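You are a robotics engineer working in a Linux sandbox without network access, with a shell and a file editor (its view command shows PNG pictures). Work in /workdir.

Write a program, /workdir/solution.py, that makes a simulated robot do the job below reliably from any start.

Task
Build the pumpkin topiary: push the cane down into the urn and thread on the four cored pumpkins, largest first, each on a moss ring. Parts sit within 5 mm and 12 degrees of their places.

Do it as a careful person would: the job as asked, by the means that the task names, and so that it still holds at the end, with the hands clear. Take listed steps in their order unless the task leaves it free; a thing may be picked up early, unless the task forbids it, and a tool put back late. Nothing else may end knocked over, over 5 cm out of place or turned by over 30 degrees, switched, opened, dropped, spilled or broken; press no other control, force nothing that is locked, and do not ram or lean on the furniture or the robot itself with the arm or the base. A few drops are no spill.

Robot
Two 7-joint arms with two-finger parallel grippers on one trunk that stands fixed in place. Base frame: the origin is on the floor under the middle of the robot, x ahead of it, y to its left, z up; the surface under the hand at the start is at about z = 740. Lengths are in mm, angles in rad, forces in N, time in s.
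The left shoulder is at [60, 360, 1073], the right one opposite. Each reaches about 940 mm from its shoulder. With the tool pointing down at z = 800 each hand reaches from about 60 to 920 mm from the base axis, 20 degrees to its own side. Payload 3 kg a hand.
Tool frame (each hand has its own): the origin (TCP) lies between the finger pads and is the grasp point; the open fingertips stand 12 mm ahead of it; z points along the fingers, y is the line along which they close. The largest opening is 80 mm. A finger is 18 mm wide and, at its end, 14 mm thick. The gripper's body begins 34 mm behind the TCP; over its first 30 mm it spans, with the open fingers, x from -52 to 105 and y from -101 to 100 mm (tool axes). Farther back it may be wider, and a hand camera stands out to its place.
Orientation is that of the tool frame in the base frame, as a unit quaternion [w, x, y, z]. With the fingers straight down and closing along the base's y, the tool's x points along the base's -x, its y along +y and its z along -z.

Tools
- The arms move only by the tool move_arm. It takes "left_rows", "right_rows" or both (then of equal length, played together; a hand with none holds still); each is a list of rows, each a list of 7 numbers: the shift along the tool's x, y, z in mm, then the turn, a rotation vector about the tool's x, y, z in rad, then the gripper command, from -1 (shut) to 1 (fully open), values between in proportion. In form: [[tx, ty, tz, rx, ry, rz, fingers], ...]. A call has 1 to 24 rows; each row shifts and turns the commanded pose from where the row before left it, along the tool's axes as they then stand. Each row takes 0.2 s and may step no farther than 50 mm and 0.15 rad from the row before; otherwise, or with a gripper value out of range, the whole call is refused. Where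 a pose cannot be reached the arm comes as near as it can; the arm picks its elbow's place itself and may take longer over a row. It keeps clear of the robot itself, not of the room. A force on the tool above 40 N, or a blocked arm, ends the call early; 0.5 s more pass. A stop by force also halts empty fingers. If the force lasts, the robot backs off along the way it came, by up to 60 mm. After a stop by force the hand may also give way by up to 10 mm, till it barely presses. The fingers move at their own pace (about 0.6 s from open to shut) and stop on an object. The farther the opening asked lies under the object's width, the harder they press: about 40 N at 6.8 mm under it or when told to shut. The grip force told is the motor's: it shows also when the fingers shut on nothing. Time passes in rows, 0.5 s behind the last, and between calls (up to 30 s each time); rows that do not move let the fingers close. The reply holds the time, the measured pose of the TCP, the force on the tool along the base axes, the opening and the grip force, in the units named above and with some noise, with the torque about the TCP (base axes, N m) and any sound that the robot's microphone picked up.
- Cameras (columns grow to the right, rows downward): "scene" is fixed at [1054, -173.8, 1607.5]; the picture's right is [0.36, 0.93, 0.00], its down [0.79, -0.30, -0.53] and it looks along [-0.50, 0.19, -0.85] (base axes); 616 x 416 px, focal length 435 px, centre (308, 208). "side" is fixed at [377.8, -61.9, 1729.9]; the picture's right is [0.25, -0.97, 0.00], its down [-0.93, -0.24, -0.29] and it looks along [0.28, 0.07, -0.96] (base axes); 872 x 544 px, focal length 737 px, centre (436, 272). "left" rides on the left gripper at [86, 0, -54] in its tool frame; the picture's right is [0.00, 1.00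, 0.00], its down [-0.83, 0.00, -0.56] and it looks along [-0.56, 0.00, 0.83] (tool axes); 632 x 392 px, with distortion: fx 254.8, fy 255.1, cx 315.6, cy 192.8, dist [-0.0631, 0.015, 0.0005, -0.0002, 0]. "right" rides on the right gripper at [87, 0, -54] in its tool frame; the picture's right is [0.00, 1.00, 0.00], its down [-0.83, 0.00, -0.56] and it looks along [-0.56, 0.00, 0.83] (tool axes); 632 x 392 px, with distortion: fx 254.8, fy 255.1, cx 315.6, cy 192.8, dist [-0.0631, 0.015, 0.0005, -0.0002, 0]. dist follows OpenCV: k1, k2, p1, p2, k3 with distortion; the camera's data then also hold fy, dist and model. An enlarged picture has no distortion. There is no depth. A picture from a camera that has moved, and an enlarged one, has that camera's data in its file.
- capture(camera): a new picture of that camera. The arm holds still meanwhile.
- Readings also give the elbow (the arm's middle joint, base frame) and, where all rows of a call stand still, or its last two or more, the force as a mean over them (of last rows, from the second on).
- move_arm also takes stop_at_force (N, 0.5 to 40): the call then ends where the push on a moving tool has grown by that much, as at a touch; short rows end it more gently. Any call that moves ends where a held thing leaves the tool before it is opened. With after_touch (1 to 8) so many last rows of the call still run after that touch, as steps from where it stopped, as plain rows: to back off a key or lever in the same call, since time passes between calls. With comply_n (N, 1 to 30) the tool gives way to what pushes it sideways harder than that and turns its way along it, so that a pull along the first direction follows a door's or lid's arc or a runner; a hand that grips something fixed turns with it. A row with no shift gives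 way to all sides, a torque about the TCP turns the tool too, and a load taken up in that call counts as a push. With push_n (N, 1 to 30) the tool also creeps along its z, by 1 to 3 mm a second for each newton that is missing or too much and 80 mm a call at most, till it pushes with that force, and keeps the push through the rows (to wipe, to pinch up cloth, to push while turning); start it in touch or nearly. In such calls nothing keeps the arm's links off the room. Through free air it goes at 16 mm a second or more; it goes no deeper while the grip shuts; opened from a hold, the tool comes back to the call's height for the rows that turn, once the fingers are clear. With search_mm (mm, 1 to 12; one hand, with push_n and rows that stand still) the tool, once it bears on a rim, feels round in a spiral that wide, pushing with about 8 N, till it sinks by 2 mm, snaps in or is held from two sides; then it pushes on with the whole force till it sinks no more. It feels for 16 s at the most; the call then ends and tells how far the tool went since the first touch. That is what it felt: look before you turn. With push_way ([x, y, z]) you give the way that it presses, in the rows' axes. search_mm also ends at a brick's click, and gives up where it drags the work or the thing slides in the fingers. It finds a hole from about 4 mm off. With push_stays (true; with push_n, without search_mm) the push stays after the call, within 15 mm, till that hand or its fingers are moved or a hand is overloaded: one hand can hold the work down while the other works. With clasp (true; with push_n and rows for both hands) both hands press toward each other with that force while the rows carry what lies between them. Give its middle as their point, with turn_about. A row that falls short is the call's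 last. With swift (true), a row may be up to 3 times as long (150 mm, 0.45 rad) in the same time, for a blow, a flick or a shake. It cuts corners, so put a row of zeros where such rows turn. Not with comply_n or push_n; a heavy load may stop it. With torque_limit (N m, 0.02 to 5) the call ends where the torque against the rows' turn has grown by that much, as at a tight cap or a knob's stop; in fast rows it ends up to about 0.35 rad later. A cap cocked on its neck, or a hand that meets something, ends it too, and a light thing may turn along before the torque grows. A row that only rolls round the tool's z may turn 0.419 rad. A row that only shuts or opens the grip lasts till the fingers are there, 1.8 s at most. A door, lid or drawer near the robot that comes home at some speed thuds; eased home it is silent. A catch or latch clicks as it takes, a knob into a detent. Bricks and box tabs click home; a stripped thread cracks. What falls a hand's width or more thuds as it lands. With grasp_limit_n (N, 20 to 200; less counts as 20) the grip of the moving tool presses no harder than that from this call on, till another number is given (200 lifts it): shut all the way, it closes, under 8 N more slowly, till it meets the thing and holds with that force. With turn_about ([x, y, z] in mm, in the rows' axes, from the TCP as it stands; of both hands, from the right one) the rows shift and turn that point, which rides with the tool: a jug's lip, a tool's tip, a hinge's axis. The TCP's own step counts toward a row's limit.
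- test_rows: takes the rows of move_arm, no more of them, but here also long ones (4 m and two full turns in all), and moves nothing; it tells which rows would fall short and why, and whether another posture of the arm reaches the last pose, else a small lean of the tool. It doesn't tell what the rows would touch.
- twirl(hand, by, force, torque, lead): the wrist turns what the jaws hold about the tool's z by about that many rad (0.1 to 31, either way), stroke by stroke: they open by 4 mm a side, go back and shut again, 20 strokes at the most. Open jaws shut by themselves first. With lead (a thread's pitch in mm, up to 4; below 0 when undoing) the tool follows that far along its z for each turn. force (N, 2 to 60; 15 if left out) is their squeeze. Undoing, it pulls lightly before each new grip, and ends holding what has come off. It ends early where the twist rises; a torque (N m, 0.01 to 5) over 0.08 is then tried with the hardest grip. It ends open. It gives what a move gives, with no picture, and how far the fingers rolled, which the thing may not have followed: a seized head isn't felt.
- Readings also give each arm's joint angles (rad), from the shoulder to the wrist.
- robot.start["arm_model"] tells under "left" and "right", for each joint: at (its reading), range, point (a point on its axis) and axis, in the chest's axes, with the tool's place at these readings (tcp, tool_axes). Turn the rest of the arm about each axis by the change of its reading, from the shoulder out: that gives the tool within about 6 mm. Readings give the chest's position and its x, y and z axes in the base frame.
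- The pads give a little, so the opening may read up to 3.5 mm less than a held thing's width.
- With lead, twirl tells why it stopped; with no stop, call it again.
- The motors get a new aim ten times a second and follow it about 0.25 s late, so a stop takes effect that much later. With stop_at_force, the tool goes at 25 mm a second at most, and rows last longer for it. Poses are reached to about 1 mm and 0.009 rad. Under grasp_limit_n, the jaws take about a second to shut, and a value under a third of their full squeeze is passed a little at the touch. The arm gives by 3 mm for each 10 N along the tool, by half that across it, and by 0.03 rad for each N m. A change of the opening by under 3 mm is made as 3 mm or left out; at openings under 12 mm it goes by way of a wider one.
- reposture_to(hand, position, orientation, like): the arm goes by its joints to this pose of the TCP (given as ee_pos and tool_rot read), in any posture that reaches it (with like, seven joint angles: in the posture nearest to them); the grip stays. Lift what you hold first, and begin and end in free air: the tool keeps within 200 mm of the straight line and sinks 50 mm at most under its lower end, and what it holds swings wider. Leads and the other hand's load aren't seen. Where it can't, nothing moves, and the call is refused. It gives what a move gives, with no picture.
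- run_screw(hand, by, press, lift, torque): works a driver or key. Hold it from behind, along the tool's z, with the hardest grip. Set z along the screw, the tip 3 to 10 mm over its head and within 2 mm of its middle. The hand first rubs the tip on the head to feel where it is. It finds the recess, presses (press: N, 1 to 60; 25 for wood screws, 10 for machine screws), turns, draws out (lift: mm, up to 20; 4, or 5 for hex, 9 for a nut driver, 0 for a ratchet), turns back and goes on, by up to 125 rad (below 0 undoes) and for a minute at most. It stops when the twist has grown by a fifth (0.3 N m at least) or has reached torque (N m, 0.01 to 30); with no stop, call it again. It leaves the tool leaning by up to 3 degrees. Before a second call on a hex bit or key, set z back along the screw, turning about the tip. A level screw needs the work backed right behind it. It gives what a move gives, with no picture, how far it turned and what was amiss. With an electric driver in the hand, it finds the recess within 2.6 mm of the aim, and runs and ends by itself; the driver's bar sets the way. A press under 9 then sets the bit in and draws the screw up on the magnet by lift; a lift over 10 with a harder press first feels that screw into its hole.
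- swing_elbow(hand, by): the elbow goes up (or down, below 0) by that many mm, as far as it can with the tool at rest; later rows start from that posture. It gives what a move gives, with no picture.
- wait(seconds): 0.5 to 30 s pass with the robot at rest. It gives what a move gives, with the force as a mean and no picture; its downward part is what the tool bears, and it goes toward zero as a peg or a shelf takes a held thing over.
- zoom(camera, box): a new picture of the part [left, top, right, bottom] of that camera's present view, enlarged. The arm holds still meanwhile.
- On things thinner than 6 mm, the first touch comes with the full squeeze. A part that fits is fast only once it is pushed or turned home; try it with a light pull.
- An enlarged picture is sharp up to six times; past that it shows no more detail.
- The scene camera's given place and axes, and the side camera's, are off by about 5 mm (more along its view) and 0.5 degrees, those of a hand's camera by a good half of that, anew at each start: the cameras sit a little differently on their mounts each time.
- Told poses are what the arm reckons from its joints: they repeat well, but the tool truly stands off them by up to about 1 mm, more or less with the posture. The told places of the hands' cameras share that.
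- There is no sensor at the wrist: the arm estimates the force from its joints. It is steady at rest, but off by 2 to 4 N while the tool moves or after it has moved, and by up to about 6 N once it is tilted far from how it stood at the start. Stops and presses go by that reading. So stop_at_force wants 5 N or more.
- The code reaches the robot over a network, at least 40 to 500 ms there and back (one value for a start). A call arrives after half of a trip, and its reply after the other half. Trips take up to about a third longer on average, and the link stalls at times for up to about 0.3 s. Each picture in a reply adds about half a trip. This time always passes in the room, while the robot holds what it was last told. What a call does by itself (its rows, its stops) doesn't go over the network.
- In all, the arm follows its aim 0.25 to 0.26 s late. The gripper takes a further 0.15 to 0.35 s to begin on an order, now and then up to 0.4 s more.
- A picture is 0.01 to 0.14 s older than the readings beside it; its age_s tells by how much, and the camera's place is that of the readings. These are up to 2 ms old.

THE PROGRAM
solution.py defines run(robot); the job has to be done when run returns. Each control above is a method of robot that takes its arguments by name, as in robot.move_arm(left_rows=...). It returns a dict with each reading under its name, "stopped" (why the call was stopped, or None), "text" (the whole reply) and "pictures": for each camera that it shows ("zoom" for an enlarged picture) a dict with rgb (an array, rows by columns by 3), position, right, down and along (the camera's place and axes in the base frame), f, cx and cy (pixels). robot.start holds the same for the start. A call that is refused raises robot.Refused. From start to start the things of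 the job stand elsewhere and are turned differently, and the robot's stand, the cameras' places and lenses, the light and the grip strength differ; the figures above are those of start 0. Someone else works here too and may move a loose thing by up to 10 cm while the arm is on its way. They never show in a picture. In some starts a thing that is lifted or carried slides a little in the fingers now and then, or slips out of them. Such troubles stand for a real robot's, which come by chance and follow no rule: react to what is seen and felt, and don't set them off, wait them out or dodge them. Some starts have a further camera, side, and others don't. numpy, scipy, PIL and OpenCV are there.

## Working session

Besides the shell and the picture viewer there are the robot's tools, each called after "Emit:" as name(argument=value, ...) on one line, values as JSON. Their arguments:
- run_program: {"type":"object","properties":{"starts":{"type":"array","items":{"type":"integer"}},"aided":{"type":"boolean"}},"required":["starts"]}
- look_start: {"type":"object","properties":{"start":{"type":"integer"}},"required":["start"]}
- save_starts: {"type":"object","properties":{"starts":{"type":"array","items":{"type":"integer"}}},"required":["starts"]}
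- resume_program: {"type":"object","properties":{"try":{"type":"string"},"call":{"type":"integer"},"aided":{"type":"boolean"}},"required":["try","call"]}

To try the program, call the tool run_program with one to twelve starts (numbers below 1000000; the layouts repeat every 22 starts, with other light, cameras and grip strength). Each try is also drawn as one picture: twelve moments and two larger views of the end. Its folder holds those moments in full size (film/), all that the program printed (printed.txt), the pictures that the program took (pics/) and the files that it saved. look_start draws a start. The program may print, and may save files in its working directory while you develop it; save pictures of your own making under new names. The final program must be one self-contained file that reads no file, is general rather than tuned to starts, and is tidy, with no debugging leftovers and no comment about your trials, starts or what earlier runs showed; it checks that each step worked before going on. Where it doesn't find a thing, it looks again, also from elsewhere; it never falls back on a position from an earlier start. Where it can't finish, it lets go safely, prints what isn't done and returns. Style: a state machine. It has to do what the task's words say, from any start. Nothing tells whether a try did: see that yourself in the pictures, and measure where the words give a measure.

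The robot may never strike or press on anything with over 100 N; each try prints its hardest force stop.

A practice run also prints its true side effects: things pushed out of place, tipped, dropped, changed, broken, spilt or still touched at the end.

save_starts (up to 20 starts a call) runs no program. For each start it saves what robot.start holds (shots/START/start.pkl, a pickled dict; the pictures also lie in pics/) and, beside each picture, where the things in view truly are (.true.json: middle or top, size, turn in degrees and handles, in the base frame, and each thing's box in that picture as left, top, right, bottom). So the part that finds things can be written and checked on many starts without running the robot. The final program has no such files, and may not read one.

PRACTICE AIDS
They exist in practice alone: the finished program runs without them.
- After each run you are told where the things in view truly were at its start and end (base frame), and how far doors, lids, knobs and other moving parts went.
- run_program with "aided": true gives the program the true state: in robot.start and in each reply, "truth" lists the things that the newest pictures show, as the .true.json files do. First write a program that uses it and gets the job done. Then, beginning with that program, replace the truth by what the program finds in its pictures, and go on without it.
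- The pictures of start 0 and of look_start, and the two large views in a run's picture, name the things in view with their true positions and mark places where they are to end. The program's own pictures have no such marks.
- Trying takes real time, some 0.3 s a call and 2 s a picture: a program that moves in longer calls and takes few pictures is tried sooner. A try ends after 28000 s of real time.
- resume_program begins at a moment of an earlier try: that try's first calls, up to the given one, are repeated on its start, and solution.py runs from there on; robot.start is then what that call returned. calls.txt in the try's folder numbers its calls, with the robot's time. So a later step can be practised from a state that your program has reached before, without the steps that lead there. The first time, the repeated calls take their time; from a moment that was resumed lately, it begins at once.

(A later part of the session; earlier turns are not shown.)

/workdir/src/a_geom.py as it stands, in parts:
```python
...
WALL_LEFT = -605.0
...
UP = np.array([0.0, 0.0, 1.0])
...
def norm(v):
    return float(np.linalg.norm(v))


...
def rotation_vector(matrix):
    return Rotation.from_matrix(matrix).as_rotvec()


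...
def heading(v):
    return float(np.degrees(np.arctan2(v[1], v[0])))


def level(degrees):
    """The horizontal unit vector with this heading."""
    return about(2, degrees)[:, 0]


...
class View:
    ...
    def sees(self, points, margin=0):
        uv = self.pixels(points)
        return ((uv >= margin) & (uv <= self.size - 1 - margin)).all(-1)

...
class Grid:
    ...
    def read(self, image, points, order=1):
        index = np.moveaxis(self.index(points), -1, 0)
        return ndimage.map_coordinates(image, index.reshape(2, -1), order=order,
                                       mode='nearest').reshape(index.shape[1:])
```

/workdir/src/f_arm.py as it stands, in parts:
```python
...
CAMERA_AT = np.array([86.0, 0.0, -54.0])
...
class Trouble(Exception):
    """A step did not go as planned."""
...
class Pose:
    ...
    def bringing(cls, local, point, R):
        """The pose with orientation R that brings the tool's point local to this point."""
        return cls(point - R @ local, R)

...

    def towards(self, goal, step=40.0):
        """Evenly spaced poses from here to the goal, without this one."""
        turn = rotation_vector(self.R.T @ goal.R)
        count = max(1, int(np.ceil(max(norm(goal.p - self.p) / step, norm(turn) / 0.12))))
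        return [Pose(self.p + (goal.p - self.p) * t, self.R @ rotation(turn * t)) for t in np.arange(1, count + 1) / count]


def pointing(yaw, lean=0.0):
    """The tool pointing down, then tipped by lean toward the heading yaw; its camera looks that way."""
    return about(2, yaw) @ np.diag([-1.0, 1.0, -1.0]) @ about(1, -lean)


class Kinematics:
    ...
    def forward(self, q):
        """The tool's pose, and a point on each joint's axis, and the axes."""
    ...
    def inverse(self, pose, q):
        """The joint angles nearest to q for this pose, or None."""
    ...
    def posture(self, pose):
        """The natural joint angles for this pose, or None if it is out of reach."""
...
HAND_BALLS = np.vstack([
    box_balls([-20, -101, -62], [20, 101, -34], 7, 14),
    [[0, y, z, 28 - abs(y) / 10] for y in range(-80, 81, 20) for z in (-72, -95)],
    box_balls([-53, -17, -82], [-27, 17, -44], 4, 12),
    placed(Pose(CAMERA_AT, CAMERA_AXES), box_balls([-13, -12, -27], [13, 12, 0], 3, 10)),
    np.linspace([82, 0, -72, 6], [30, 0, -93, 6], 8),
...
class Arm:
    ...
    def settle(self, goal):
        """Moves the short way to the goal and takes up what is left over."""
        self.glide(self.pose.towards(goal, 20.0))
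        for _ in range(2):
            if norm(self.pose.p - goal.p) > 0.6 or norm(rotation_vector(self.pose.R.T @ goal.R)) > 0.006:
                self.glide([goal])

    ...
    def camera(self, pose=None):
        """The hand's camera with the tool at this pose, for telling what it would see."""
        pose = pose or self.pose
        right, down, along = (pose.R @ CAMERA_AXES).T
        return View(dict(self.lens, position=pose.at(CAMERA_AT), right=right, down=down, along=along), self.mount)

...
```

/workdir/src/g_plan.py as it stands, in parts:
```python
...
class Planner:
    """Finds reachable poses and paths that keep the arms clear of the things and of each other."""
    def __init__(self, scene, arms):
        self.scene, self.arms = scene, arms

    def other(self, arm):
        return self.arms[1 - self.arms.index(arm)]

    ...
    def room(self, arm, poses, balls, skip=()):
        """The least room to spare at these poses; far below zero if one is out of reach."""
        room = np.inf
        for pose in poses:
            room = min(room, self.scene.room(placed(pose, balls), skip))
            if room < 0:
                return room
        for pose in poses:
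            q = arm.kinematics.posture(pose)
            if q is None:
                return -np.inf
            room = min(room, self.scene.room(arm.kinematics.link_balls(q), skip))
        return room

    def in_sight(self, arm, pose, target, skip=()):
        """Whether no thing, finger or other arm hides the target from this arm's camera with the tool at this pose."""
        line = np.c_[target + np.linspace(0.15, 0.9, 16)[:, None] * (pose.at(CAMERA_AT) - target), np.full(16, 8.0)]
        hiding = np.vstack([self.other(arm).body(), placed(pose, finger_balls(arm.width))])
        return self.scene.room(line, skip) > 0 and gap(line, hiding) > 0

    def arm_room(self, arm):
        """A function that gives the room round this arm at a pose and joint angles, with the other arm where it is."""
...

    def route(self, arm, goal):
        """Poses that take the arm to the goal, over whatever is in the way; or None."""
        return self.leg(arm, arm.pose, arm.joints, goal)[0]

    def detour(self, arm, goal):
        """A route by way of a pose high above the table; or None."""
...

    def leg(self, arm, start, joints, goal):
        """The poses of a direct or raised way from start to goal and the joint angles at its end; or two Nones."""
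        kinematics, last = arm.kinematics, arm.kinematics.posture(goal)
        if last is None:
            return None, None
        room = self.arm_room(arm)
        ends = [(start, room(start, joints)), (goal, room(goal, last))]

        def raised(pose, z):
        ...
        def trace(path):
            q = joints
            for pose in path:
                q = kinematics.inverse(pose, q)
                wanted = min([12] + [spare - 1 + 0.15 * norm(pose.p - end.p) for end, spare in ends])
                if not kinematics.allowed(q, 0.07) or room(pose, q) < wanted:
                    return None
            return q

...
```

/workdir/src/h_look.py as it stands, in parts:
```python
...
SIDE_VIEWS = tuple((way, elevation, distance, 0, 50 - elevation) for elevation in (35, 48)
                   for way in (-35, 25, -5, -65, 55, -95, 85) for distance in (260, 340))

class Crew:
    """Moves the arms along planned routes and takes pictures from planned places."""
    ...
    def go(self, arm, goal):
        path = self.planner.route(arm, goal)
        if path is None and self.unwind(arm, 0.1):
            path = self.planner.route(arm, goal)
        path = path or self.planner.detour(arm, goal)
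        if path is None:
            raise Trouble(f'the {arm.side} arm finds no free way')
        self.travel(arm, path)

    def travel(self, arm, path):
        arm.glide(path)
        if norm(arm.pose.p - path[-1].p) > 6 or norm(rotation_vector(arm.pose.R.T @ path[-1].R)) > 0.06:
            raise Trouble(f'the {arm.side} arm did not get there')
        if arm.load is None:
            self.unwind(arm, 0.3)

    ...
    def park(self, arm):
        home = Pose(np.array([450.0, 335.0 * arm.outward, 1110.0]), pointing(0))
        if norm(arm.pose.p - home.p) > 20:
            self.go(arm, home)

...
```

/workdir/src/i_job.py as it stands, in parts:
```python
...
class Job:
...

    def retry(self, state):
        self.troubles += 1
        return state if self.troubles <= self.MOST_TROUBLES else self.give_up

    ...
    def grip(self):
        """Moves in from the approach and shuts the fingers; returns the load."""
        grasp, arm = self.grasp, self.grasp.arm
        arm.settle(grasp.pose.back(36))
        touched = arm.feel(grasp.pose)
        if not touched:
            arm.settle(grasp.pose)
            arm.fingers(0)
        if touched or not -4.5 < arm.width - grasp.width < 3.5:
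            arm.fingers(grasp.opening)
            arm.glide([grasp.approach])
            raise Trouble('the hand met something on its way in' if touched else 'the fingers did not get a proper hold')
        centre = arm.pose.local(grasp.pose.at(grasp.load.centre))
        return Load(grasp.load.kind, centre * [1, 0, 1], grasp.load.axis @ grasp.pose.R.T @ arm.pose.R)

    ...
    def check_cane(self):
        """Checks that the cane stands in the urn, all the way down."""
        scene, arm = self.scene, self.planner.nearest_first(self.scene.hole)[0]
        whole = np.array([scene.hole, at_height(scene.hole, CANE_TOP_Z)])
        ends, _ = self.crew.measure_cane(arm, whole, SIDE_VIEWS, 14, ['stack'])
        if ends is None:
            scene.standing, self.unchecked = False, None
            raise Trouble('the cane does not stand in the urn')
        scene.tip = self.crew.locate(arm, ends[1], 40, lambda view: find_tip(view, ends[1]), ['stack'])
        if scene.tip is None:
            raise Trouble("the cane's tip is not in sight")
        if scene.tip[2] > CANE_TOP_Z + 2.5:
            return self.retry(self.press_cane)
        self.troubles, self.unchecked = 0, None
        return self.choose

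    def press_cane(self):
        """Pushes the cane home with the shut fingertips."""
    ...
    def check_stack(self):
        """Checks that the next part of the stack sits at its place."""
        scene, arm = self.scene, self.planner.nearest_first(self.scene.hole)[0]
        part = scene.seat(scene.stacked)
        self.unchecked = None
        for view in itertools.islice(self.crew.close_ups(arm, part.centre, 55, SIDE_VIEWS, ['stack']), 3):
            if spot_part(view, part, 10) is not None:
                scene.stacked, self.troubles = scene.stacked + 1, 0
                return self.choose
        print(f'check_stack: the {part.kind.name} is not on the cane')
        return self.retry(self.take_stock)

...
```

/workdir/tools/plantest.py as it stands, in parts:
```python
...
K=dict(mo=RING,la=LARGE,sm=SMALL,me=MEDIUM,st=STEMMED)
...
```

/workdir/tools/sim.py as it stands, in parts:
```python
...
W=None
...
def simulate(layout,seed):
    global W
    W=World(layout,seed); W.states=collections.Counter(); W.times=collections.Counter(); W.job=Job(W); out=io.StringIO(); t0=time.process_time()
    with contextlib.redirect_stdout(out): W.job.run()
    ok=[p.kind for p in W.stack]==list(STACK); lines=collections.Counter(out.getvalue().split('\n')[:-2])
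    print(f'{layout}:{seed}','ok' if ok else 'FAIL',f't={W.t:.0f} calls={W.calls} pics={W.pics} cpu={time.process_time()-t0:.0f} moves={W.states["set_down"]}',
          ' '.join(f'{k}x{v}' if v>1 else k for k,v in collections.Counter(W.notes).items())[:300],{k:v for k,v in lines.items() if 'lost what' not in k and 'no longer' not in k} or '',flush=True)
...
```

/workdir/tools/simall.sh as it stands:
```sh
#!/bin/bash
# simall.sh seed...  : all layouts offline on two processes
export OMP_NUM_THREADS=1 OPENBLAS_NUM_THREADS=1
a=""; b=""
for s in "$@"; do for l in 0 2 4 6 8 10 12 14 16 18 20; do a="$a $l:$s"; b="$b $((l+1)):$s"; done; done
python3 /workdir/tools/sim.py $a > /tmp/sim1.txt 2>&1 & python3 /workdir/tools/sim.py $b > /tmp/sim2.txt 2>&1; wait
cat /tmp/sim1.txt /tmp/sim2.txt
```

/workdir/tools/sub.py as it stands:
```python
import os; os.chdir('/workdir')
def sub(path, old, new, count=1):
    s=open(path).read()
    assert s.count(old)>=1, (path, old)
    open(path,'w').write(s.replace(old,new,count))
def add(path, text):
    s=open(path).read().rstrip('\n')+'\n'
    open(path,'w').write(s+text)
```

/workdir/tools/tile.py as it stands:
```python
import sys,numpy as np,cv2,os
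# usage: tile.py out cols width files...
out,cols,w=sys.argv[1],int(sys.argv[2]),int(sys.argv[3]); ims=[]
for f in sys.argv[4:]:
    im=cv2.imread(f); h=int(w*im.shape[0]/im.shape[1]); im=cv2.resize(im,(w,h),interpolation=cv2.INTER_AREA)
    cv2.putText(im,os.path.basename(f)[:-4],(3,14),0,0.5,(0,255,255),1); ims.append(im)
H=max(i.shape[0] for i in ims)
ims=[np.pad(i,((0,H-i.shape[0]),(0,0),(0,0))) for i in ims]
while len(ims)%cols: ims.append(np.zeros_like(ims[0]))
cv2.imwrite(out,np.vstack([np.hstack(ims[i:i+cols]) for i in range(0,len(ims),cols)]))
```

```bash
cd /workdir && cat > /tmp/dbg8.py <<'EOF'
import sys; sys.argv=['x']
__name__='dbg'
exec(open('/workdir/tools/sim.py').read())
np.set_printoptions(precision=0,suppress=True)
_mc=Crew.measure_cane
class Done(Exception): pass
def mc(self,arm,ends,places,slack,skip=(),also=()):
    if W.state!='aim_cane': return _mc(self,arm,ends,places,slack,skip,also)
    P=self.planner; points=np.array([*ends,*also]); target=points.mean(0); other=P.other(arm)
    print('holder',other.side,other.pose.p,'yaw',heading(-other.pose.R[:,0]),'z',other.pose.R[:,2]*100,'observer',arm.side,'bearing',arm.bearing(target))
    for el in (22,35,48,60):
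      s=''
      for way in range(-110,111,15):
        s+=f' {way}:'
        for dist in (200,260,340,420):
            best='?'
            for stretch in (0,22):
                bearing, rise = arm.bearing(target) + way, np.radians(el)
                eye = target + dist * (np.sin(rise) * UP - np.cos(rise) * level(bearing))
                pose = Pose.bringing(CAMERA_AT, eye, pointing(bearing, 50-el + stretch))
                q=arm.kinematics.posture(pose)
                c='v' if not arm.camera(pose).sees(points,20).all() else 'h' if not P.in_sight(arm,pose,target,skip) else 'k' if q is None else 'c' if P.arm_room(arm)(pose,q)<0 else 'r' if not P.route(arm,pose) else '#'
                if stretch==0 or c=='#': best=c
                if c=='#': break
            s+=best
      print(el,s)
    raise Done
Crew.measure_cane=mc
for l in (8,3,17,1,13):
    try: simulate(l,0)
    except Done: pass
EOF
OMP_NUM_THREADS=1 timeout 550 python3 /tmp/dbg8.py
```

```text
17:0 FAIL t=10 calls=4 pics=2 cpu=26 moves=0 detour:survey:Falsex11 detour:give_up:False {'survey: the right arm finds no free way': 11}
```

```bash
cd /workdir && cat > /tmp/e.py <<'EOF'
exec(open('/workdir/tools/sub.py').read())
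sub('/workdir/src/h_look.py','''        home = Pose(np.array([450.0, 335.0 * arm.outward, 1110.0]), pointing(0))
''','''        board = self.planner.scene.board
        y = max(335.0 * arm.outward, -300.0 if board is None else board.centre[1] + WALL_LEFT + 135)
        home = Pose(np.array([450.0, y, 1110.0]), pointing(0))
''')
sub('/workdir/src/h_look.py','''        if path is None:
            raise Trouble(f'the {arm.side} arm finds no free way')''','''        if path is None:
            self.planner.dead_ends.append(goal)
            raise Trouble(f'the {arm.side} arm finds no free way')''')
sub('/workdir/src/g_plan.py','''        self.scene, self.arms = scene, arms

    def other''','''        self.scene, self.arms = scene, arms
        self.dead_ends = []  # poses that did not work out; plans avoid their like

    def other''')
sub('/workdir/src/g_plan.py','''        """The least room to spare at these poses; far below zero if one is out of reach."""
        room = np.inf
''','''        """The least room to spare at these poses; far below zero if one is out of reach."""
        if any(pose.resembles(tried) for pose in poses for tried in self.dead_ends):
            return -np.inf
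        room = np.inf
''')
sub('/workdir/src/f_arm.py','''    def towards(self, goal''','''    def resembles(self, other, shift=30.0, turn=0.4):
        return norm(self.p - other.p) < shift and norm(rotation_vector(self.R.T @ other.R)) < turn

    def towards(self, goal''')
sub('/workdir/src/f_arm.py','''            if norm(self.pose.p - goal.p) > 0.6 or norm(rotation_vector(self.pose.R.T @ goal.R)) > 0.006:
''','''            if not self.pose.resembles(goal, 0.6, 0.006):
''')
sub('/workdir/src/h_look.py','''        if norm(arm.pose.p - path[-1].p) > 6 or norm(rotation_vector(arm.pose.R.T @ path[-1].R)) > 0.06:
''','''        if not arm.pose.resembles(path[-1], 6, 0.06):
            self.planner.dead_ends.append(path[-1])
''')
sub('/workdir/src/g_plan.py','''    def route(self, arm, goal):
        """Poses that take the arm to the goal, over whatever is in the way; or None."""
        return self.leg(arm, arm.pose, arm.joints, goal)[0]
''','''    def route(self, arm, goal, margin=12.0):
        """Poses that take the arm to the goal, over whatever is in the way; or None."""
        return self.leg(arm, arm.pose, arm.joints, goal, margin)[0]
''')
sub('/workdir/src/g_plan.py','''    def leg(self, arm, start, joints, goal):''','''    def leg(self, arm, start, joints, goal, margin=4.0):''')
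sub('/workdir/src/g_plan.py','''wanted = min([12] +''','''wanted = min([margin] +''')
sub('/workdir/src/h_look.py','''        path = path or self.planner.detour(arm, goal)
''','''        path = path or self.planner.route(arm, goal, margin=4.0) or self.planner.detour(arm, goal)
''')
EOF
python3 /tmp/e.py; sed -i 's/print(\(.*\))$/print(\1,file=sys.stderr)/' /tmp/dbg8.py; OMP_NUM_THREADS=1 timeout 550 python3 /tmp/dbg8.py
```

```text
17:0 FAIL t=9 calls=4 pics=2 cpu=29 moves=0 detour:survey:Falsex11 detour:give_up:False {'survey: the right arm finds no free way': 11}holder left [781.  70. 954.] yaw -110.92450174492117 z [ 34. -94.   0.] observer right bearing 30.659368249980158
22  -110:hhhh -95:hhhh -80:kkkk -65:cckk -50:cckk -35:cc#k -20:c### -5:c### 10:c### 25:#### 40:#### 55:#### 70:###k 85:kkkk 100:kkkk
35  -110:hhhh -95:hhhh -80:hhhh -65:hhhh -50:hhhh -35:hhhh -20:c### -5:c### 10:c### 25:#### 40:#### 55:#### 70:##kk 85:kkkk 100:kkkk
48  -110:hhhh -95:hhhh -80:hhhh -65:hhhh -50:hhhh -35:hhhh -20:c### -5:c### 10:c### 25:c### 40:k### 55:k### 70:kkkk 85:kkkk 100:kkkk
60  -110:hhhh -95:hhhh -80:hhhh -65:hhhh -50:hhhh -35:kk## -20:kk## -5:k### 10:k### 25:k### 40:kk## 55:kkkk 70:kkkk 85:kkkk 100:kkkk
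holder left [781. 185. 972.] yaw -174.8055710922652 z [ 34. -94.  -0.] observer right bearing 36.94981687199502
22  -110:hhhh -95:khhh -80:kkkk -65:kkkk -50:kkkk -35:cckk -20:c##k -5:c### 10:#### 25:#### 40:#### 55:#### 70:kkkk 85:kkkk 100:kkkk
35  -110:hhhh -95:hhhh -80:hhhh -65:hhhh -50:kkkk -35:kc#k -20:cc## -5:c### 10:c### 25:#### 40:#### 55:k### 70:kkkk 85:kkkk 100:kkkk
48  -110:hhhh -95:hhhh -80:hhhh -65:hhhh -50:hhhh -35:hhhh -20:k### -5:k### 10:k### 25:k### 40:kk## 55:kkkk 70:kkkk 85:kkkk 100:kkkk
60  -110:hhhh -95:hhhh -80:hhhh -65:hhhh -50:hhhh -35:kkkk -20:kkkk -5:kkkk 10:kkkk 25:kkkk 40:kkkk 55:kkkk 70:kkkk 85:kkkk 100:kkkk
holder right [ 805. -105.  954.] yaw -59.88626684901757 z [34. 94. -0.] observer left bearing -31.816549154351904
22  -110:kkkk -95:kkkk -80:kkkk -65:kk#k -50:#### -35:#### -20:#### -5:c### 10:c### 25:c##k 40:cckk 55:cckk 70:kkkk 85:hhhh 100:hhhh
35  -110:kkkk -95:kkkk -80:kkkk -65:kkkk -50:#### -35:#### -20:#### -5:c### 10:c### 25:c### 40:hhhh 55:hhhh 70:hhhh 85:hhhh 100:hhhh
48  -110:kkkk -95:kkkk -80:kkkk -65:kkkk -50:k### -35:k### -20:k### -5:k### 10:k### 25:k### 40:hhhh 55:hhhh 70:hhhh 85:hhhh 100:hhhh
60  -110:kkkk -95:kkkk -80:kkkk -65:kkkk -50:kkkk -35:kkkk -20:kkk# -5:kk## 10:kkk# 25:kkkk 40:hhhh 55:hhhh 70:hhhh 85:hhhh 100:hhhh
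holder right [ 791. -136.  972.] yaw 53.74616226255522 z [34. 94.  0.] observer left bearing -34.01572067150918
22  -110:kkkk -95:kkkk -80:kkkk -65:kkkk -50:#### -35:#### -20:#### -5:c### 10:c### 25:c##k 40:cckk 55:ckkk 70:kkkk 85:kkkk 100:hhhh
35  -110:kkkk -95:kkkk -80:kkkk -65:kkkk -50:#### -35:#### -20:#### -5:c### 10:c### 25:cc## 40:ccck 55:kkkk 70:hhhh 85:hhhh 100:hhhh
48  -110:kkkk -95:kkkk -80:kkkk -65:kkkk -50:kk## -35:k### -20:k### -5:k### 10:k### 25:k### 40:hhhh 55:hhhh 70:hhhh 85:hhhh 100:hhhh
60  -110:kkkk -95:kkkk -80:kkkk -65:kkkk -50:kkkk -35:kkkk -20:kkkk -5:kkk# 10:kkk# 25:kkkk 40:hhhh 55:hhhh 70:hhhh 85:hhhh 100:hhhh
```

```bash
cd /workdir && cat > /tmp/e.py <<'EOF'
exec(open('/workdir/tools/sub.py').read())
sub('/workdir/src/h_look.py','''for way in (-35, 25, -5, -65, 55, -95, 85) for distance in (260, 340))''','''for way in (-35, 40, -50, 55, -20, 25, -65, 70, -5, 10, -95, 95) for distance in (260, 340))''')
EOF
python3 /tmp/e.py; cat > /tmp/dbg17.py <<'EOF'
import sys; sys.argv=['x']
__name__='dbg'
exec(open('/workdir/tools/sim.py').read())
np.set_printoptions(precision=2,suppress=True)
_go=Crew.go
class Done(Exception): pass
def go(self,arm,goal):
    try: _go(self,arm,goal)
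    except Trouble as e:
            P=self.planner; K=arm.kinematics; room=P.arm_room(arm); q=K.posture(goal)
            print(W.state,e,'at',arm.pose.p,'yaw',heading(-arm.pose.R[:,0]),'q',arm.joints,'goal',goal.p,heading(-goal.R[:,0]),'qg',q,'room0',room(arm.pose,arm.joints),'room1',q is not None and room(goal,q),'board',P.scene.board,file=sys.stderr)
            qq=arm.joints
            for p in arm.pose.towards(goal):
                qq=K.inverse(p,qq); print(p.p,qq,room(p,qq),K.forward(qq)[1][3],file=sys.stderr)
            raise Done
Crew.go=go
try: simulate(17,0)
except Done: pass
EOF
OMP_NUM_THREADS=1 timeout 550 python3 /tmp/dbg17.py
```

```text
survey the right arm finds no free way at [ 590.  -90. 1080.] yaw -3.3803817857542607e-17 q [ 0.48  0.13 -0.01  1.88  0.    1.13  0.47] goal [ 450. -309. 1110.] -0.0 qg [ 0.13 -0.51  0.    2.48  0.    1.17  0.13] room0 68.58107635623401 room1 1.3642750440588998 board Board(centre=array([695., 161., 752.]), yaw=2.0)
[ 570.   -121.29 1084.29] [ 0.46  0.04 -0.03  1.99  0.    1.12  0.44] 51.93391429652456 [ 145.02 -320.07 1385.89]
[ 550.   -152.57 1088.57] [ 0.45 -0.06 -0.04  2.09 -0.    1.11  0.4 ] 35.99911191325299 [ 119.06 -336.   1393.38]
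[ 530.   -183.86 1092.86] [ 0.43 -0.15 -0.06  2.19 -0.01  1.11  0.37] 20.79907227180115 [  92.62 -351.2  1397.89]
[ 510.   -215.14 1097.14] [ 0.41 -0.25 -0.09  2.27 -0.02  1.11  0.33] 6.455956276222651 [  65.81 -365.54 1399.52]
[ 490.   -246.43 1101.43] [ 0.38 -0.34 -0.11  2.35 -0.04  1.13  0.29] -6.793592457892373 [  38.73 -378.79 1398.37]
[ 470.   -277.71 1105.71] [ 0.36 -0.43 -0.14  2.42 -0.06  1.15  0.25] -18.60817597295363 [  11.6  -390.61 1394.52]
[ 450. -309. 1110.] [ 0.33 -0.51 -0.17  2.47 -0.09  1.18  0.21] -28.582192362387218 [ -15.27 -400.58 1388.16]
```

```bash
cd /workdir && cat > /tmp/e.py <<'EOF'
exec(open('/workdir/tools/sub.py').read())
sub('/workdir/src/h_look.py','''        home = Pose(np.array([450.0, y, 1110.0]), pointing(0))
        if norm(arm.pose.p - home.p) > 20:
            self.go(arm, home)
''','''        homes = [Pose(np.array([x, y, 1110.0]), pointing(0)) for x in (450, 520, 590)]
        if not any(arm.pose.resembles(home) for home in homes):
            self.go(arm, next((home for home in homes if self.planner.route(arm, home)), homes[-1]))
''')
sub('/workdir/src/i_job.py','''        if touched or not -4.5 < arm.width - grasp.width < 3.5:
''','''        if touched or not -4.5 < arm.width - grasp.width < 3.5:
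            self.planner.dead_ends.append(grasp.pose)
''')
sub('/workdir/src/i_job.py','''    def retry(self, state):''','''    def advance(self):
        """Starts afresh after something was added to the topiary."""
        self.troubles, self.unchecked = 0, None
        self.planner.dead_ends.clear()
        return self.choose

    def retry(self, state):''')
sub('/workdir/src/i_job.py','''        self.troubles, self.unchecked = 0, None
        return self.choose

    def press_cane''','''        return self.advance

    def press_cane''')
sub('/workdir/src/i_job.py','''                scene.stacked, self.troubles = scene.stacked + 1, 0
                return self.choose
''','''                scene.stacked += 1
                return self.advance
''')
EOF
python3 /tmp/e.py; tools/simall.sh 0
```

```text
0:0 ok t=615 calls=253 pics=110 cpu=13 moves=2 cal10x2 weak2 
2:0 ok t=647 calls=269 pics=111 cpu=11 moves=2 cal10x2 weak2x2 
4:0 ok t=610 calls=259 pics=106 cpu=8 moves=1 cal10x2 weak2 
6:0 ok t=671 calls=277 pics=111 cpu=12 moves=2 cal10x2 weak2x2 
8:0 ok t=658 calls=276 pics=116 cpu=11 moves=3 cal10x2 weak2x3 
10:0 ok t=605 calls=249 pics=109 cpu=10 moves=1 cal10x2 weak6 
12:0 ok t=564 calls=236 pics=101 cpu=9 moves=0 cal10x2 
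14:0 ok t=630 calls=255 pics=106 cpu=10 moves=1 cal10x2 weak2 
16:0 ok t=658 calls=270 pics=109 cpu=15 moves=2 cal10x2 
18:0 ok t=746 calls=308 pics=121 cpu=14 moves=4 cal10x2 weak2x3 
20:0 ok t=673 calls=295 pics=115 cpu=13 moves=3 cal10x2 weak2x2 
1:0 ok t=655 calls=266 pics=111 cpu=14 moves=2 cal10x2 weak2x2 
3:0 ok t=665 calls=255 pics=111 cpu=10 moves=2 cal10x2 weak2x2 
5:0 ok t=629 calls=251 pics=106 cpu=10 moves=1 cal10x2 weak2 detour:approach_part:True detour:aim_part:True 
7:0 ok t=710 calls=294 pics=115 cpu=15 moves=3 cal10x2 weak2x2 
9:0 ok t=614 calls=257 pics=110 cpu=16 moves=2 cal10x2 weak2 
11:0 ok t=657 calls=268 pics=111 cpu=11 moves=2 cal10x2 weak2x2 
13:0 ok t=631 calls=258 pics=110 cpu=9 moves=2 cal10x2 weak2 
15:0 ok t=628 calls=254 pics=107 cpu=12 moves=1 cal10x2 
17:0 ok t=808 calls=318 pics=164 cpu=22 moves=0 cal10x2 detour:aim_part:True {"aim_cane: the cane's foot and the urn's hole are not both in sight": 3, 'take_stock: the right arm cannot get above the board': 3}
19:0 ok t=577 calls=236 pics=101 cpu=8 moves=0 cal10x2 
21:0 ok t=596 calls=244 pics=101 cpu=8 moves=0 cal10x2 
```

```bash
cd /workdir && ls shots/17/pics shots/39/pics; python3 tools/tile.py view/l17.png 2 800 shots/17/pics/*.png; cat shots/17/pics/*scene*.true.json | head -c 1500
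```

```text
shots/17/pics:
000_left.json
000_left.png
000_left.true.json
000_right.json
000_right.png
000_right.true.json
000_scene.json
000_scene.png
000_scene.true.json
000_side.json
000_side.png
000_side.true.json

shots/39/pics:
000_left.json
000_left.png
000_left.true.json
000_right.json
000_right.png
000_right.true.json
000_scene.json
000_scene.png
000_scene.true.json
000_side.json
000_side.png
000_side.true.json
{"time_s": 0.0, "things": [{"name": "iron urn", "centre": [735.0, 162.0, 782.0], "size": [96.0, 96.0, 60.0], "yaw": -88.0, "tilt": 0, "foot_top_z": [752.0, 812.0], "box": [334, 223, 384, 275]}, {"name": "moss ring", "centre": [576.0, 310.0, 759.0], "size": [46.0, 44.0, 15.0], "yaw": -157.0, "tilt": 0, "foot_top_z": [752.0, 767.0], "box": [279, 184, 300, 201]}, {"name": "large cored pumpkin", "centre": [811.0, -59.0, 771.0], "size": [60.0, 60.0, 39.0], "yaw": 0.0, "tilt": 0, "foot_top_z": [752.0, 791.0], "box": [378, 350, 412, 387]}, {"name": "moss ring", "centre": [754.0, 46.0, 759.0], "size": [46.0, 44.0, 15.0], "yaw": -72.0, "tilt": 0, "foot_top_z": [752.0, 767.0], "box": [352, 299, 377, 323]}, {"name": "medium cored pumpkin", "centre": [732.0, 390.0, 769.0], "size": [53.0, 53.0, 35.0], "yaw": 179.0, "tilt": 0, "foot_top_z": [752.0, 787.0], "box": [350, 158, 373, 180]}, {"name": "moss ring", "centre": [679.0, 35.0, 759.0], "size": [46.0, 44.0, 15.0], "yaw": -88.0, "tilt": 0, "foot_top_z": [752.0, 767.0], "box": [311, 300, 336, 324]}, {"name": "small cored pumpkin", "centre": [809.0, 399.0, 767.0], "size": [46.0, 46.0, 31.0], "yaw": 162.0, "tilt": 0, "foot_top_z": [752.0, 783.0], "box": [385, 161, 406, 179]}, {"name": "moss ring", "centre": [650.0, 113.0, 759.0], "size": [46.0, 44.0, 15.0], "yaw": -179.0, "tilt": 0, "foot_top_z": [752.0, 767.0], "box": [301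, 263, 325, 285]}, {"name": "stemmed cored pumpkin", "centre": [613.0, -66.0, 771.0], "size": [40.0, 40.0, 38.0], "yaw":
```

View /workdir/view/l17.png

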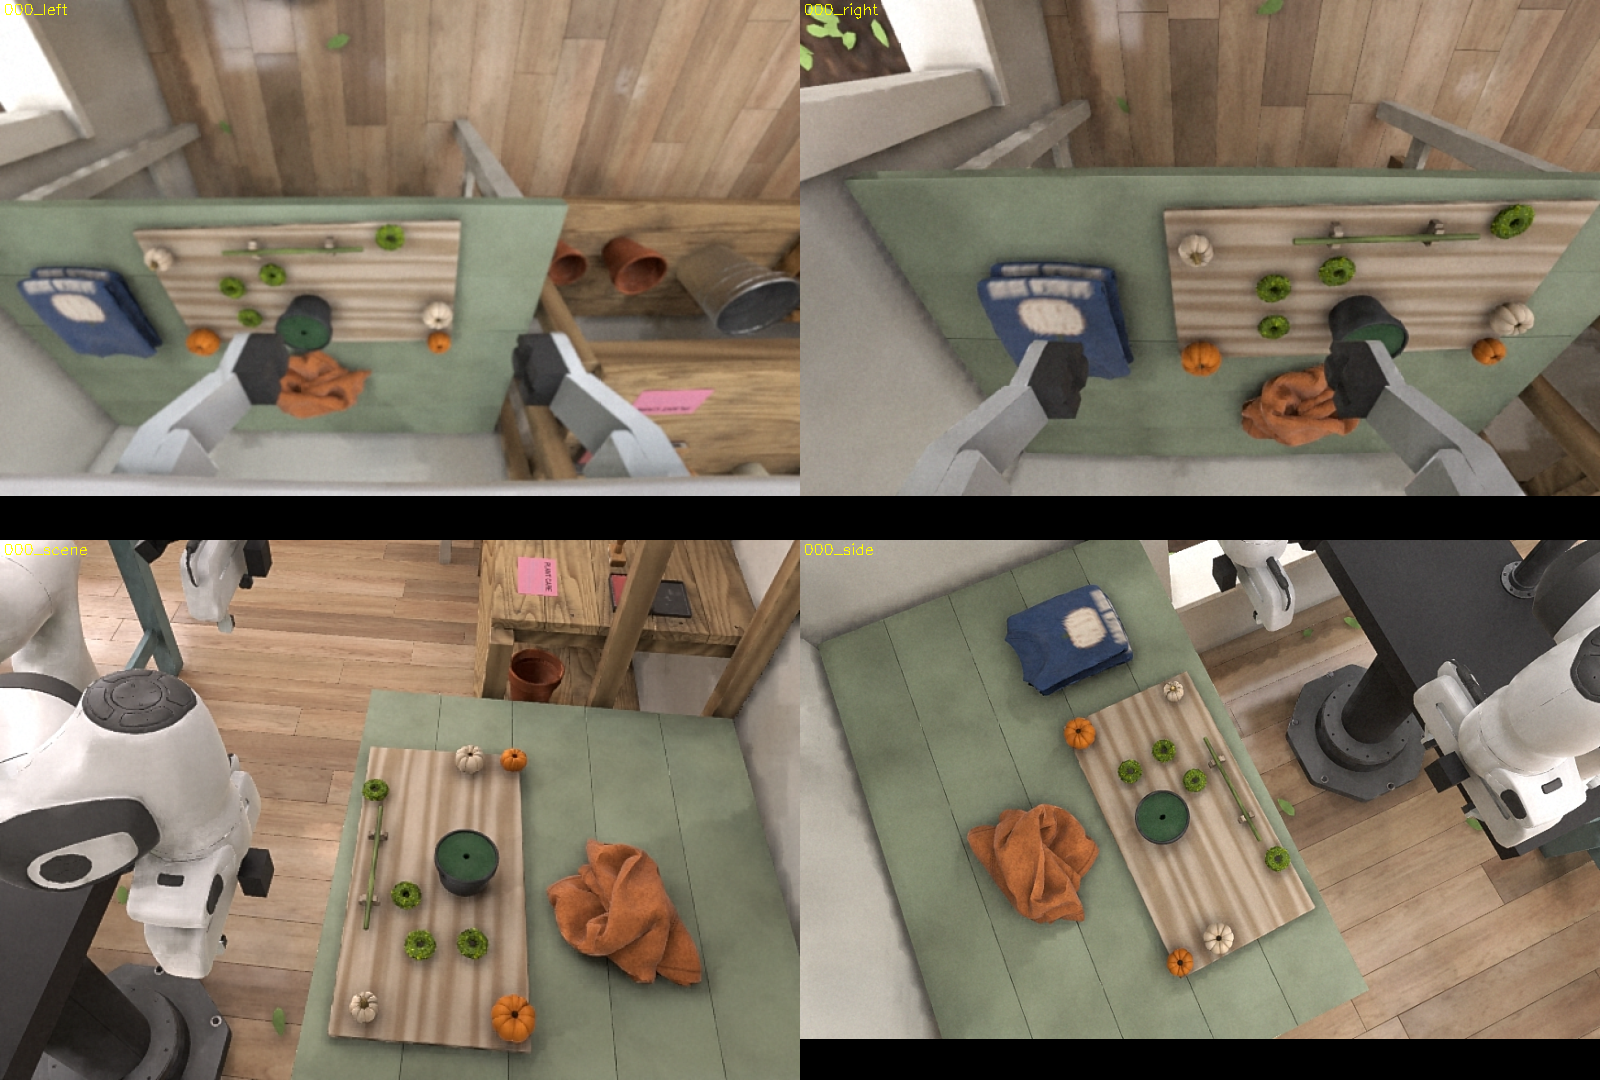

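```bash
cd /workdir && cat > /tmp/dbg17.py <<'EOF'
import sys; sys.argv=['x']
__name__='dbg'
exec(open('/workdir/tools/sim.py').read())
np.set_printoptions(precision=2,suppress=True)
_r=Planner.route
n=[0]
def route(self,arm,goal,margin=12.0):
    r=_r(self,arm,goal,margin); K=arm.kinematics; q=K.posture(goal); room=self.arm_room(arm)
    if r is None and q is not None and room(goal,q)>=0 and n[0]<28:
        n[0]+=1
        print(W.state,arm.side,'at',arm.pose.p.round(),'q',arm.joints,'goal',goal.p.round(),'qg',q,'r0 %.0f r1 %.0f'%(room(arm.pose,arm.joints),room(goal,q)),'m4',_r(self,arm,goal,4.) is not None,file=sys.stderr)
    return r
Planner.route=route
simulate(17,0)
EOF
OMP_NUM_THREADS=1 timeout 550 python3 /tmp/dbg17.py
```

```text
17:0 ok t=808 calls=318 pics=164 cpu=24 moves=0 cal10x2 detour:aim_part:True {"aim_cane: the cane's foot and the urn's hole are not both in sight": 3, 'take_stock: the right arm cannot get above the board': 3}survey right at [ 590.  -90. 1080.] q [ 0.48  0.13 -0.01  1.88  0.    1.13  0.47] goal [ 450. -309. 1110.] qg [ 0.13 -0.51  0.    2.48  0.    1.17  0.13] r0 69 r1 1 m4 False
survey right at [ 590.  -90. 1080.] q [ 0.48  0.13 -0.01  1.88  0.    1.13  0.47] goal [ 520. -309. 1110.] qg [ 0.11 -0.28  0.    2.28  0.    1.15  0.11] r0 69 r1 11 m4 False
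examine right at [ 590.   21. 1080.] q [0.62 0.32 0.   1.62 0.   1.2  0.62] goal [ 450. -309. 1110.] qg [ 0.13 -0.51  0.    2.48  0.    1.17  0.13] r0 115 r1 1 m4 False
examine right at [ 590.   21. 1080.] q [0.62 0.32 0.   1.62 0.   1.2  0.62] goal [ 520. -309. 1110.] qg [ 0.11 -0.28  0.    2.28  0.    1.15  0.11] r0 115 r1 11 m4 False
examine right at [ 806. -142. 1018.] q [ 0.27  0.88  0.02  0.87 -0.02  1.39 -0.46] goal [ 450. -309. 1110.] qg [ 0.13 -0.51  0.    2.48  0.    1.17  0.13] r0 94 r1 1 m4 False
examine right at [ 806. -142. 1018.] q [ 0.27  0.88  0.02  0.87 -0.02  1.39 -0.46] goal [ 520. -309. 1110.] qg [ 0.11 -0.28  0.    2.28  0.    1.15  0.11] r0 94 r1 11 m4 False
aim_cane right at [ 450. -309. 1110.] q [ 0.12 -0.51  0.01  2.47  0.    1.17  0.13] goal [710.  49. 974.] qg [ 0.47  0.7   0.08  1.35  0.18  0.92 -0.93] r0 3 r1 58 m4 True
aim_cane right at [ 450. -309. 1110.] q [ 0.12 -0.51  0.01  2.47  0.    1.17  0.13] goal [ 696.  -15. 1020.] qg [ 0.39  0.5   0.08  1.55  0.2   0.94 -1.01] r0 3 r1 103 m4 True
aim_cane right at [ 450. -309. 1110.] q [ 0.12 -0.51  0.01  2.47  0.    1.17  0.13] goal [741.  46. 974.] qg [ 0.44  0.85  0.08  1.07  0.19  1.12 -1.2 ] r0 3 r1 58 m4 True
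aim_cane right at [ 450. -309. 1110.] q [ 0.12 -0.51  0.01  2.47  0.    1.17  0.13] goal [ 744.  -19. 1020.] qg [ 0.36  0.7   0.08  1.21  0.21  1.15 -1.28] r0 3 r1 111 m4 False
aim_cane right at [ 450. -309. 1110.] q [ 0.12 -0.51  0.01  2.47  0.    1.17  0.13] goal [ 562.  107. 1020.] qg [ 0.82  0.35 -0.06  1.8  -0.14  0.76  0.55] r0 3 r1 57 m4 True
aim_cane right at [ 450. -309. 1110.] q [ 0.12 -0.51  0.01  2.47  0.    1.17  0.13] goal [682.  59. 974.] qg [ 0.52  0.6   0.06  1.52  0.13  0.8  -0.61] r0 3 r1 52 m4 True
aim_cane right at [ 450. -309. 1110.] q [ 0.12 -0.51  0.01  2.47  0.    1.17  0.13] goal [ 652.    1. 1020.] qg [ 0.46  0.38  0.07  1.75  0.16  0.8  -0.67] r0 3 r1 103 m4 True
aim_cane right at [ 450. -309. 1110.] q [ 0.12 -0.51  0.01  2.47  0.    1.17  0.13] goal [637.  99. 974.] qg [ 0.69  0.55 -0.01  1.62 -0.03  0.71  0.13] r0 3 r1 3 m4 True
aim_cane right at [ 450. -309. 1110.] q [ 0.12 -0.51  0.01  2.47  0.    1.17  0.13] goal [ 582.   64. 1020.] qg [ 0.7   0.3  -0.02  1.88 -0.04  0.7   0.14] r0 3 r1 71 m4 True
aim_cane right at [ 450. -309. 1110.] q [ 0.12 -0.51  0.01  2.47  0.    1.17  0.13] goal [657.  76. 974.] qg [ 0.6   0.56  0.03  1.61  0.06  0.72 -0.25] r0 3 r1 29 m4 True
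aim_cane right at [ 450. -309. 1110.] q [ 0.12 -0.51  0.01  2.47  0.    1.17  0.13] goal [ 613.   28. 1020.] qg [ 0.57  0.31  0.03  1.87  0.08  0.71 -0.28] r0 3 r1 92 m4 True
aim_cane right at [ 450. -309. 1110.] q [ 0.12 -0.51  0.01  2.47  0.    1.17  0.13] goal [717.  78. 997.] qg [ 0.58  0.93  0.01  0.83  0.02  1.35 -0.78] r0 3 r1 16 m4 True
aim_cane right at [ 450. -309. 1110.] q [ 0.12 -0.51  0.01  2.47  0.    1.17  0.13] goal [ 705.   26. 1057.] qg [ 0.53  0.7   0.01  1.09  0.02  1.33 -0.83] r0 3 r1 78 m4 True
aim_cane right at [ 450. -309. 1110.] q [ 0.12 -0.51  0.01  2.47  0.    1.17  0.13] goal [ 602.  119. 1057.] qg [ 0.73  0.56 -0.    1.32 -0.01  1.23  0.42] r0 3 r1 48 m4 True
aim_cane right at [ 450. -309. 1110.] q [ 0.12 -0.51  0.01  2.47  0.    1.17  0.13] goal [696.  85. 997.] qg [ 0.6   0.83  0.01  1.01  0.01  1.27 -0.49] r0 3 r1 16 m4 True
aim_cane right at [ 450. -309. 1110.] q [ 0.12 -0.51  0.01  2.47  0.    1.17  0.13] goal [ 671.   38. 1057.] qg [ 0.57  0.58  0.01  1.28  0.02  1.25 -0.53] r0 3 r1 78 m4 True
aim_cane right at [ 450. -309. 1110.] q [ 0.12 -0.51  0.01  2.47  0.    1.17  0.13] goal [ 618.   86. 1057.] qg [ 0.68  0.52 -0.    1.38 -0.    1.21  0.11] r0 3 r1 57 m4 True
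aim_cane right at [ 450. -309. 1110.] q [ 0.12 -0.51  0.01  2.47  0.    1.17  0.13] goal [677.  98. 997.] qg [ 0.64  0.79  0.    1.09  0.01  1.23 -0.2 ] r0 3 r1 10 m4 True
aim_cane right at [ 450. -309. 1110.] q [ 0.12 -0.51  0.01  2.47  0.    1.17  0.13] goal [ 641.   59. 1057.] qg [ 0.62  0.53  0.    1.37  0.01  1.21 -0.21] r0 3 r1 74 m4 True
aim_cane right at [ 450. -309. 1110.] q [ 0.12 -0.51  0.01  2.47  0.    1.17  0.13] goal [ 711.   53. 1013.] qg [ 0.28  0.59  0.27  1.55  0.56  0.66 -1.26] r0 3 r1 77 m4 False
aim_cane right at [ 450. -309. 1110.] q [ 0.12 -0.51  0.01  2.47  0.    1.17  0.13] goal [ 697.  -11. 1059.] qg [ 0.2   0.41  0.26  1.7   0.63  0.74 -1.34] r0 3 r1 72 m4 False
aim_cane right at [ 450. -309. 1110.] q [ 0.12 -0.51  0.01  2.47  0.    1.17  0.13] goal [ 740.   50. 1013.] qg [ 0.27  0.75  0.24  1.25  0.53  0.96 -1.45] r0 3 r1 79 m4 False
```

```bash
cd /workdir && cat > /tmp/e.py <<'EOF'
exec(open('/workdir/tools/sub.py').read())
sub('/workdir/src/h_look.py','''        homes = [Pose(np.array([x, y, 1110.0]), pointing(0)) for x in (450, 520, 590)]
''','''        homes = [Pose(np.array([x, y, 1110.0]), pointing(0)) for x in (450, 520, 590)]
        homes = [home for home in homes[:-1] if self.planner.room(arm, [home], HAND_BALLS) > 25] + homes[-1:]
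''')
EOF
python3 /tmp/e.py; OMP_NUM_THREADS=1 timeout 550 python3 /tmp/dbg17.py; tools/simall.sh 1
```

```text
17:0 ok t=612 calls=235 pics=101 cpu=10 moves=0 cal10x2 detour:aim_part:True 
0:1 ok t=615 calls=253 pics=110 cpu=14 moves=2 cal10x2 weak2 
2:1 ok t=792 calls=340 pics=148 cpu=14 moves=3 cal10x2 weak2x2 slipx2 
4:1 ok t=617 calls=261 pics=106 cpu=9 moves=1 cal10x2 weak2 
6:1 ok t=671 calls=277 pics=111 cpu=12 moves=2 cal10x2 weak2x2 
8:1 ok t=842 calls=353 pics=159 cpu=15 moves=4 cal10x2 weak2x5 slipx2 
10:1 ok t=753 calls=315 pics=146 cpu=12 moves=2 cal10x2 weak6 slipx2 
12:1 ok t=677 calls=278 pics=121 cpu=13 moves=1 cal10x2 slip 
14:1 FAIL t=544 calls=248 pics=122 cpu=37 moves=9 cal10x2 weak2 slip 
16:1 ok t=756 calls=307 pics=141 cpu=16 moves=2 cal10x2 slipx2 
18:1 ok t=835 calls=343 pics=153 cpu=14 moves=4 cal10x2 weak2x3 slipx2 
20:1 ok t=774 calls=339 pics=136 cpu=15 moves=4 cal10x2 weak2x2 slip 
1:1 ok t=749 calls=307 pics=143 cpu=14 moves=2 cal10x2 weak2x2 slipx2 
3:1 ok t=742 calls=292 pics=128 cpu=12 moves=3 cal10x2 weak2x2 slip 
5:1 ok t=662 calls=266 pics=122 cpu=9 moves=1 cal10x2 weak2 detour:approach_part:True detour:aim_part:True slip 
7:1 ok t=689 calls=288 pics=115 cpu=14 moves=3 cal10x2 weak2x2 
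9:1 ok t=836 calls=348 pics=177 cpu=22 moves=3 cal10x2 weak2 slipx4 
11:1 ok t=817 calls=341 pics=175 cpu=13 moves=2 cal10x2 weak2x2 slipx4 
13:1 ok t=824 calls=344 pics=188 cpu=13 moves=4 cal10x2 weak2 slipx5 
15:1 ok t=706 calls=286 pics=139 cpu=14 moves=1 cal10x2 slipx2 
17:1 ok t=710 calls=279 pics=122 cpu=12 moves=1 cal10x2 slip detour:take_stock:True detour:aim_part:True 
19:1 ok t=664 calls=272 pics=133 cpu=8 moves=0 cal10x2 slipx2 
21:1 ok t=584 calls=242 pics=101 cpu=7 moves=0 cal10x2 aim_cane right at [ 562.  107. 1020.] q [ 0.85  0.35 -0.09  1.8  -0.12  0.76  0.54] goal [ 590. -309. 1110.] qg [ 0.1  -0.07  0.    2.05  0.    1.16  0.1 ] r0 57 r1 18 m4 True
aim_cane right at [ 562.  107. 1020.] q [ 0.85  0.35 -0.09  1.8  -0.12  0.76  0.54] goal [ 590. -309. 1110.] qg [ 0.1  -0.07  0.    2.05  0.    1.16  0.1 ] r0 57 r1 18 m4 True
check_stack right at [ 735.  161. 1050.] q [ 0.6   0.87 -0.07  0.98  0.86  0.97  1.78] goal [ 590. -309. 1110.] qg [ 0.1  -0.07  0.    2.05  0.    1.16  0.1 ] r0 45 r1 18 m4 True
check_stack right at [ 735.  161. 1050.] q [ 0.6   0.87 -0.07  0.98  0.86  0.97  1.78] goal [ 590. -309. 1110.] qg [ 0.1  -0.07  0.    2.05  0.    1.16  0.1 ] r0 45 r1 18 m4 True
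approach_part left at [663. 253. 961.] q [ 0.1   0.24  0.05  2.11  0.29  0.62 -0.97] goal [720.   6. 818.] qg [ 0.87  1.02 -0.33  1.29 -0.63  0.96 -1.17] r0 63 r1 33 m4 True
aim_part left at [721.   6. 828.] q [ 0.87  1.   -0.33  1.3  -0.63  0.96 -1.18] goal [ 743.  237. 1049.] qg [-0.2   0.54  0.25  1.47  0.68  1.3   1.23] r0 41 r1 51 m4 True
aim_part left at [627. 305. 828.] q [ 0.16  0.9  -0.09  1.32  0.06  1.7  -0.04] goal [ 743.  237. 1049.] qg [-0.2   0.54  0.25  1.47  0.68  1.3   1.23] r0 0 r1 49 m4 False
aim_part left at [627. 305. 828.] q [ 0.16  0.9  -0.09  1.32  0.06  1.7  -0.04] goal [ 743.  237. 1049.] qg [-0.2   0.54  0.25  1.47  0.68  1.3   1.23] r0 0 r1 49 m4 False
```

```bash
cd /workdir && (OMP_NUM_THREADS=1 python3 tools/sim.py -v 14:1 2>&1 | grep -v "examine\|choose" | tail -60)
```

```text
66 survey None
82 take_stock None
171 plan_cane None
178 approach_cane None
185 pick None
189 aim_cane None
189 recover None
202 take_stock None
212 plan_cane ('stemmed pumpkin', array([731.,  21., 766.]))
212 plan_move ('stemmed pumpkin', array([731.,  21., 766.]))
220 approach_part ('stemmed pumpkin', array([732.,  21., 766.]))
228 pick ('stemmed pumpkin', array([732.,  21., 766.]))
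236 set_down ('stemmed pumpkin', array([732.,  21., 766.]))
249 plan_cane ('stemmed pumpkin', array([705., -14., 766.]))
249 plan_move ('stemmed pumpkin', array([705., -14., 766.]))
257 approach_part ('stemmed pumpkin', array([705., -14., 766.]))
265 pick ('stemmed pumpkin', array([705., -14., 766.]))
272 set_down ('stemmed pumpkin', array([705., -14., 766.]))
285 plan_cane ('stemmed pumpkin', array([705., -15., 766.]))
285 plan_move ('stemmed pumpkin', array([705., -15., 766.]))
293 approach_part ('stemmed pumpkin', array([705., -14., 766.]))
301 pick ('stemmed pumpkin', array([705., -14., 766.]))
308 set_down ('stemmed pumpkin', array([705., -14., 766.]))
322 plan_cane ('stemmed pumpkin', array([704., -12., 766.]))
322 plan_move ('stemmed pumpkin', array([704., -12., 766.]))
330 approach_part ('stemmed pumpkin', array([705., -14., 766.]))
337 pick ('stemmed pumpkin', array([705., -14., 766.]))
344 set_down ('stemmed pumpkin', array([705., -14., 766.]))
358 plan_cane ('stemmed pumpkin', array([705., -14., 766.]))
358 plan_move ('stemmed pumpkin', array([705., -14., 766.]))
366 approach_part ('stemmed pumpkin', array([705., -14., 766.]))
373 pick ('stemmed pumpkin', array([705., -14., 766.]))
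381 set_down ('stemmed pumpkin', array([705., -14., 766.]))
394 plan_cane ('stemmed pumpkin', array([705., -13., 766.]))
394 plan_move ('stemmed pumpkin', array([705., -13., 766.]))
402 approach_part ('stemmed pumpkin', array([705., -14., 766.]))
410 pick ('stemmed pumpkin', array([705., -14., 766.]))
417 set_down ('stemmed pumpkin', array([705., -14., 766.]))
432 plan_cane ('stemmed pumpkin', array([705., -14., 766.]))
432 plan_move ('stemmed pumpkin', array([705., -14., 766.]))
440 approach_part ('stemmed pumpkin', array([705., -14., 766.]))
447 pick ('stemmed pumpkin', array([705., -14., 766.]))
454 set_down ('stemmed pumpkin', array([705., -14., 766.]))
468 plan_cane ('stemmed pumpkin', array([704., -13., 766.]))
468 plan_move ('stemmed pumpkin', array([704., -13., 766.]))
476 approach_part ('stemmed pumpkin', array([705., -14., 766.]))
483 pick ('stemmed pumpkin', array([705., -14., 766.]))
490 set_down ('stemmed pumpkin', array([705., -14., 766.]))
505 plan_cane ('stemmed pumpkin', array([704., -13., 766.]))
505 plan_move ('stemmed pumpkin', array([704., -13., 766.]))
513 approach_part ('stemmed pumpkin', array([705., -14., 766.]))
520 pick ('stemmed pumpkin', array([705., -14., 766.]))
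527 set_down ('stemmed pumpkin', array([705., -14., 766.]))
541 plan_cane ('stemmed pumpkin', array([705., -13., 766.]))
544 give_up ('stemmed pumpkin', array([705., -13., 766.]))
14:1 FAIL t=544 calls=248 pics=122 cpu=31 moves=9 cal10x2 weak2 slip 
```

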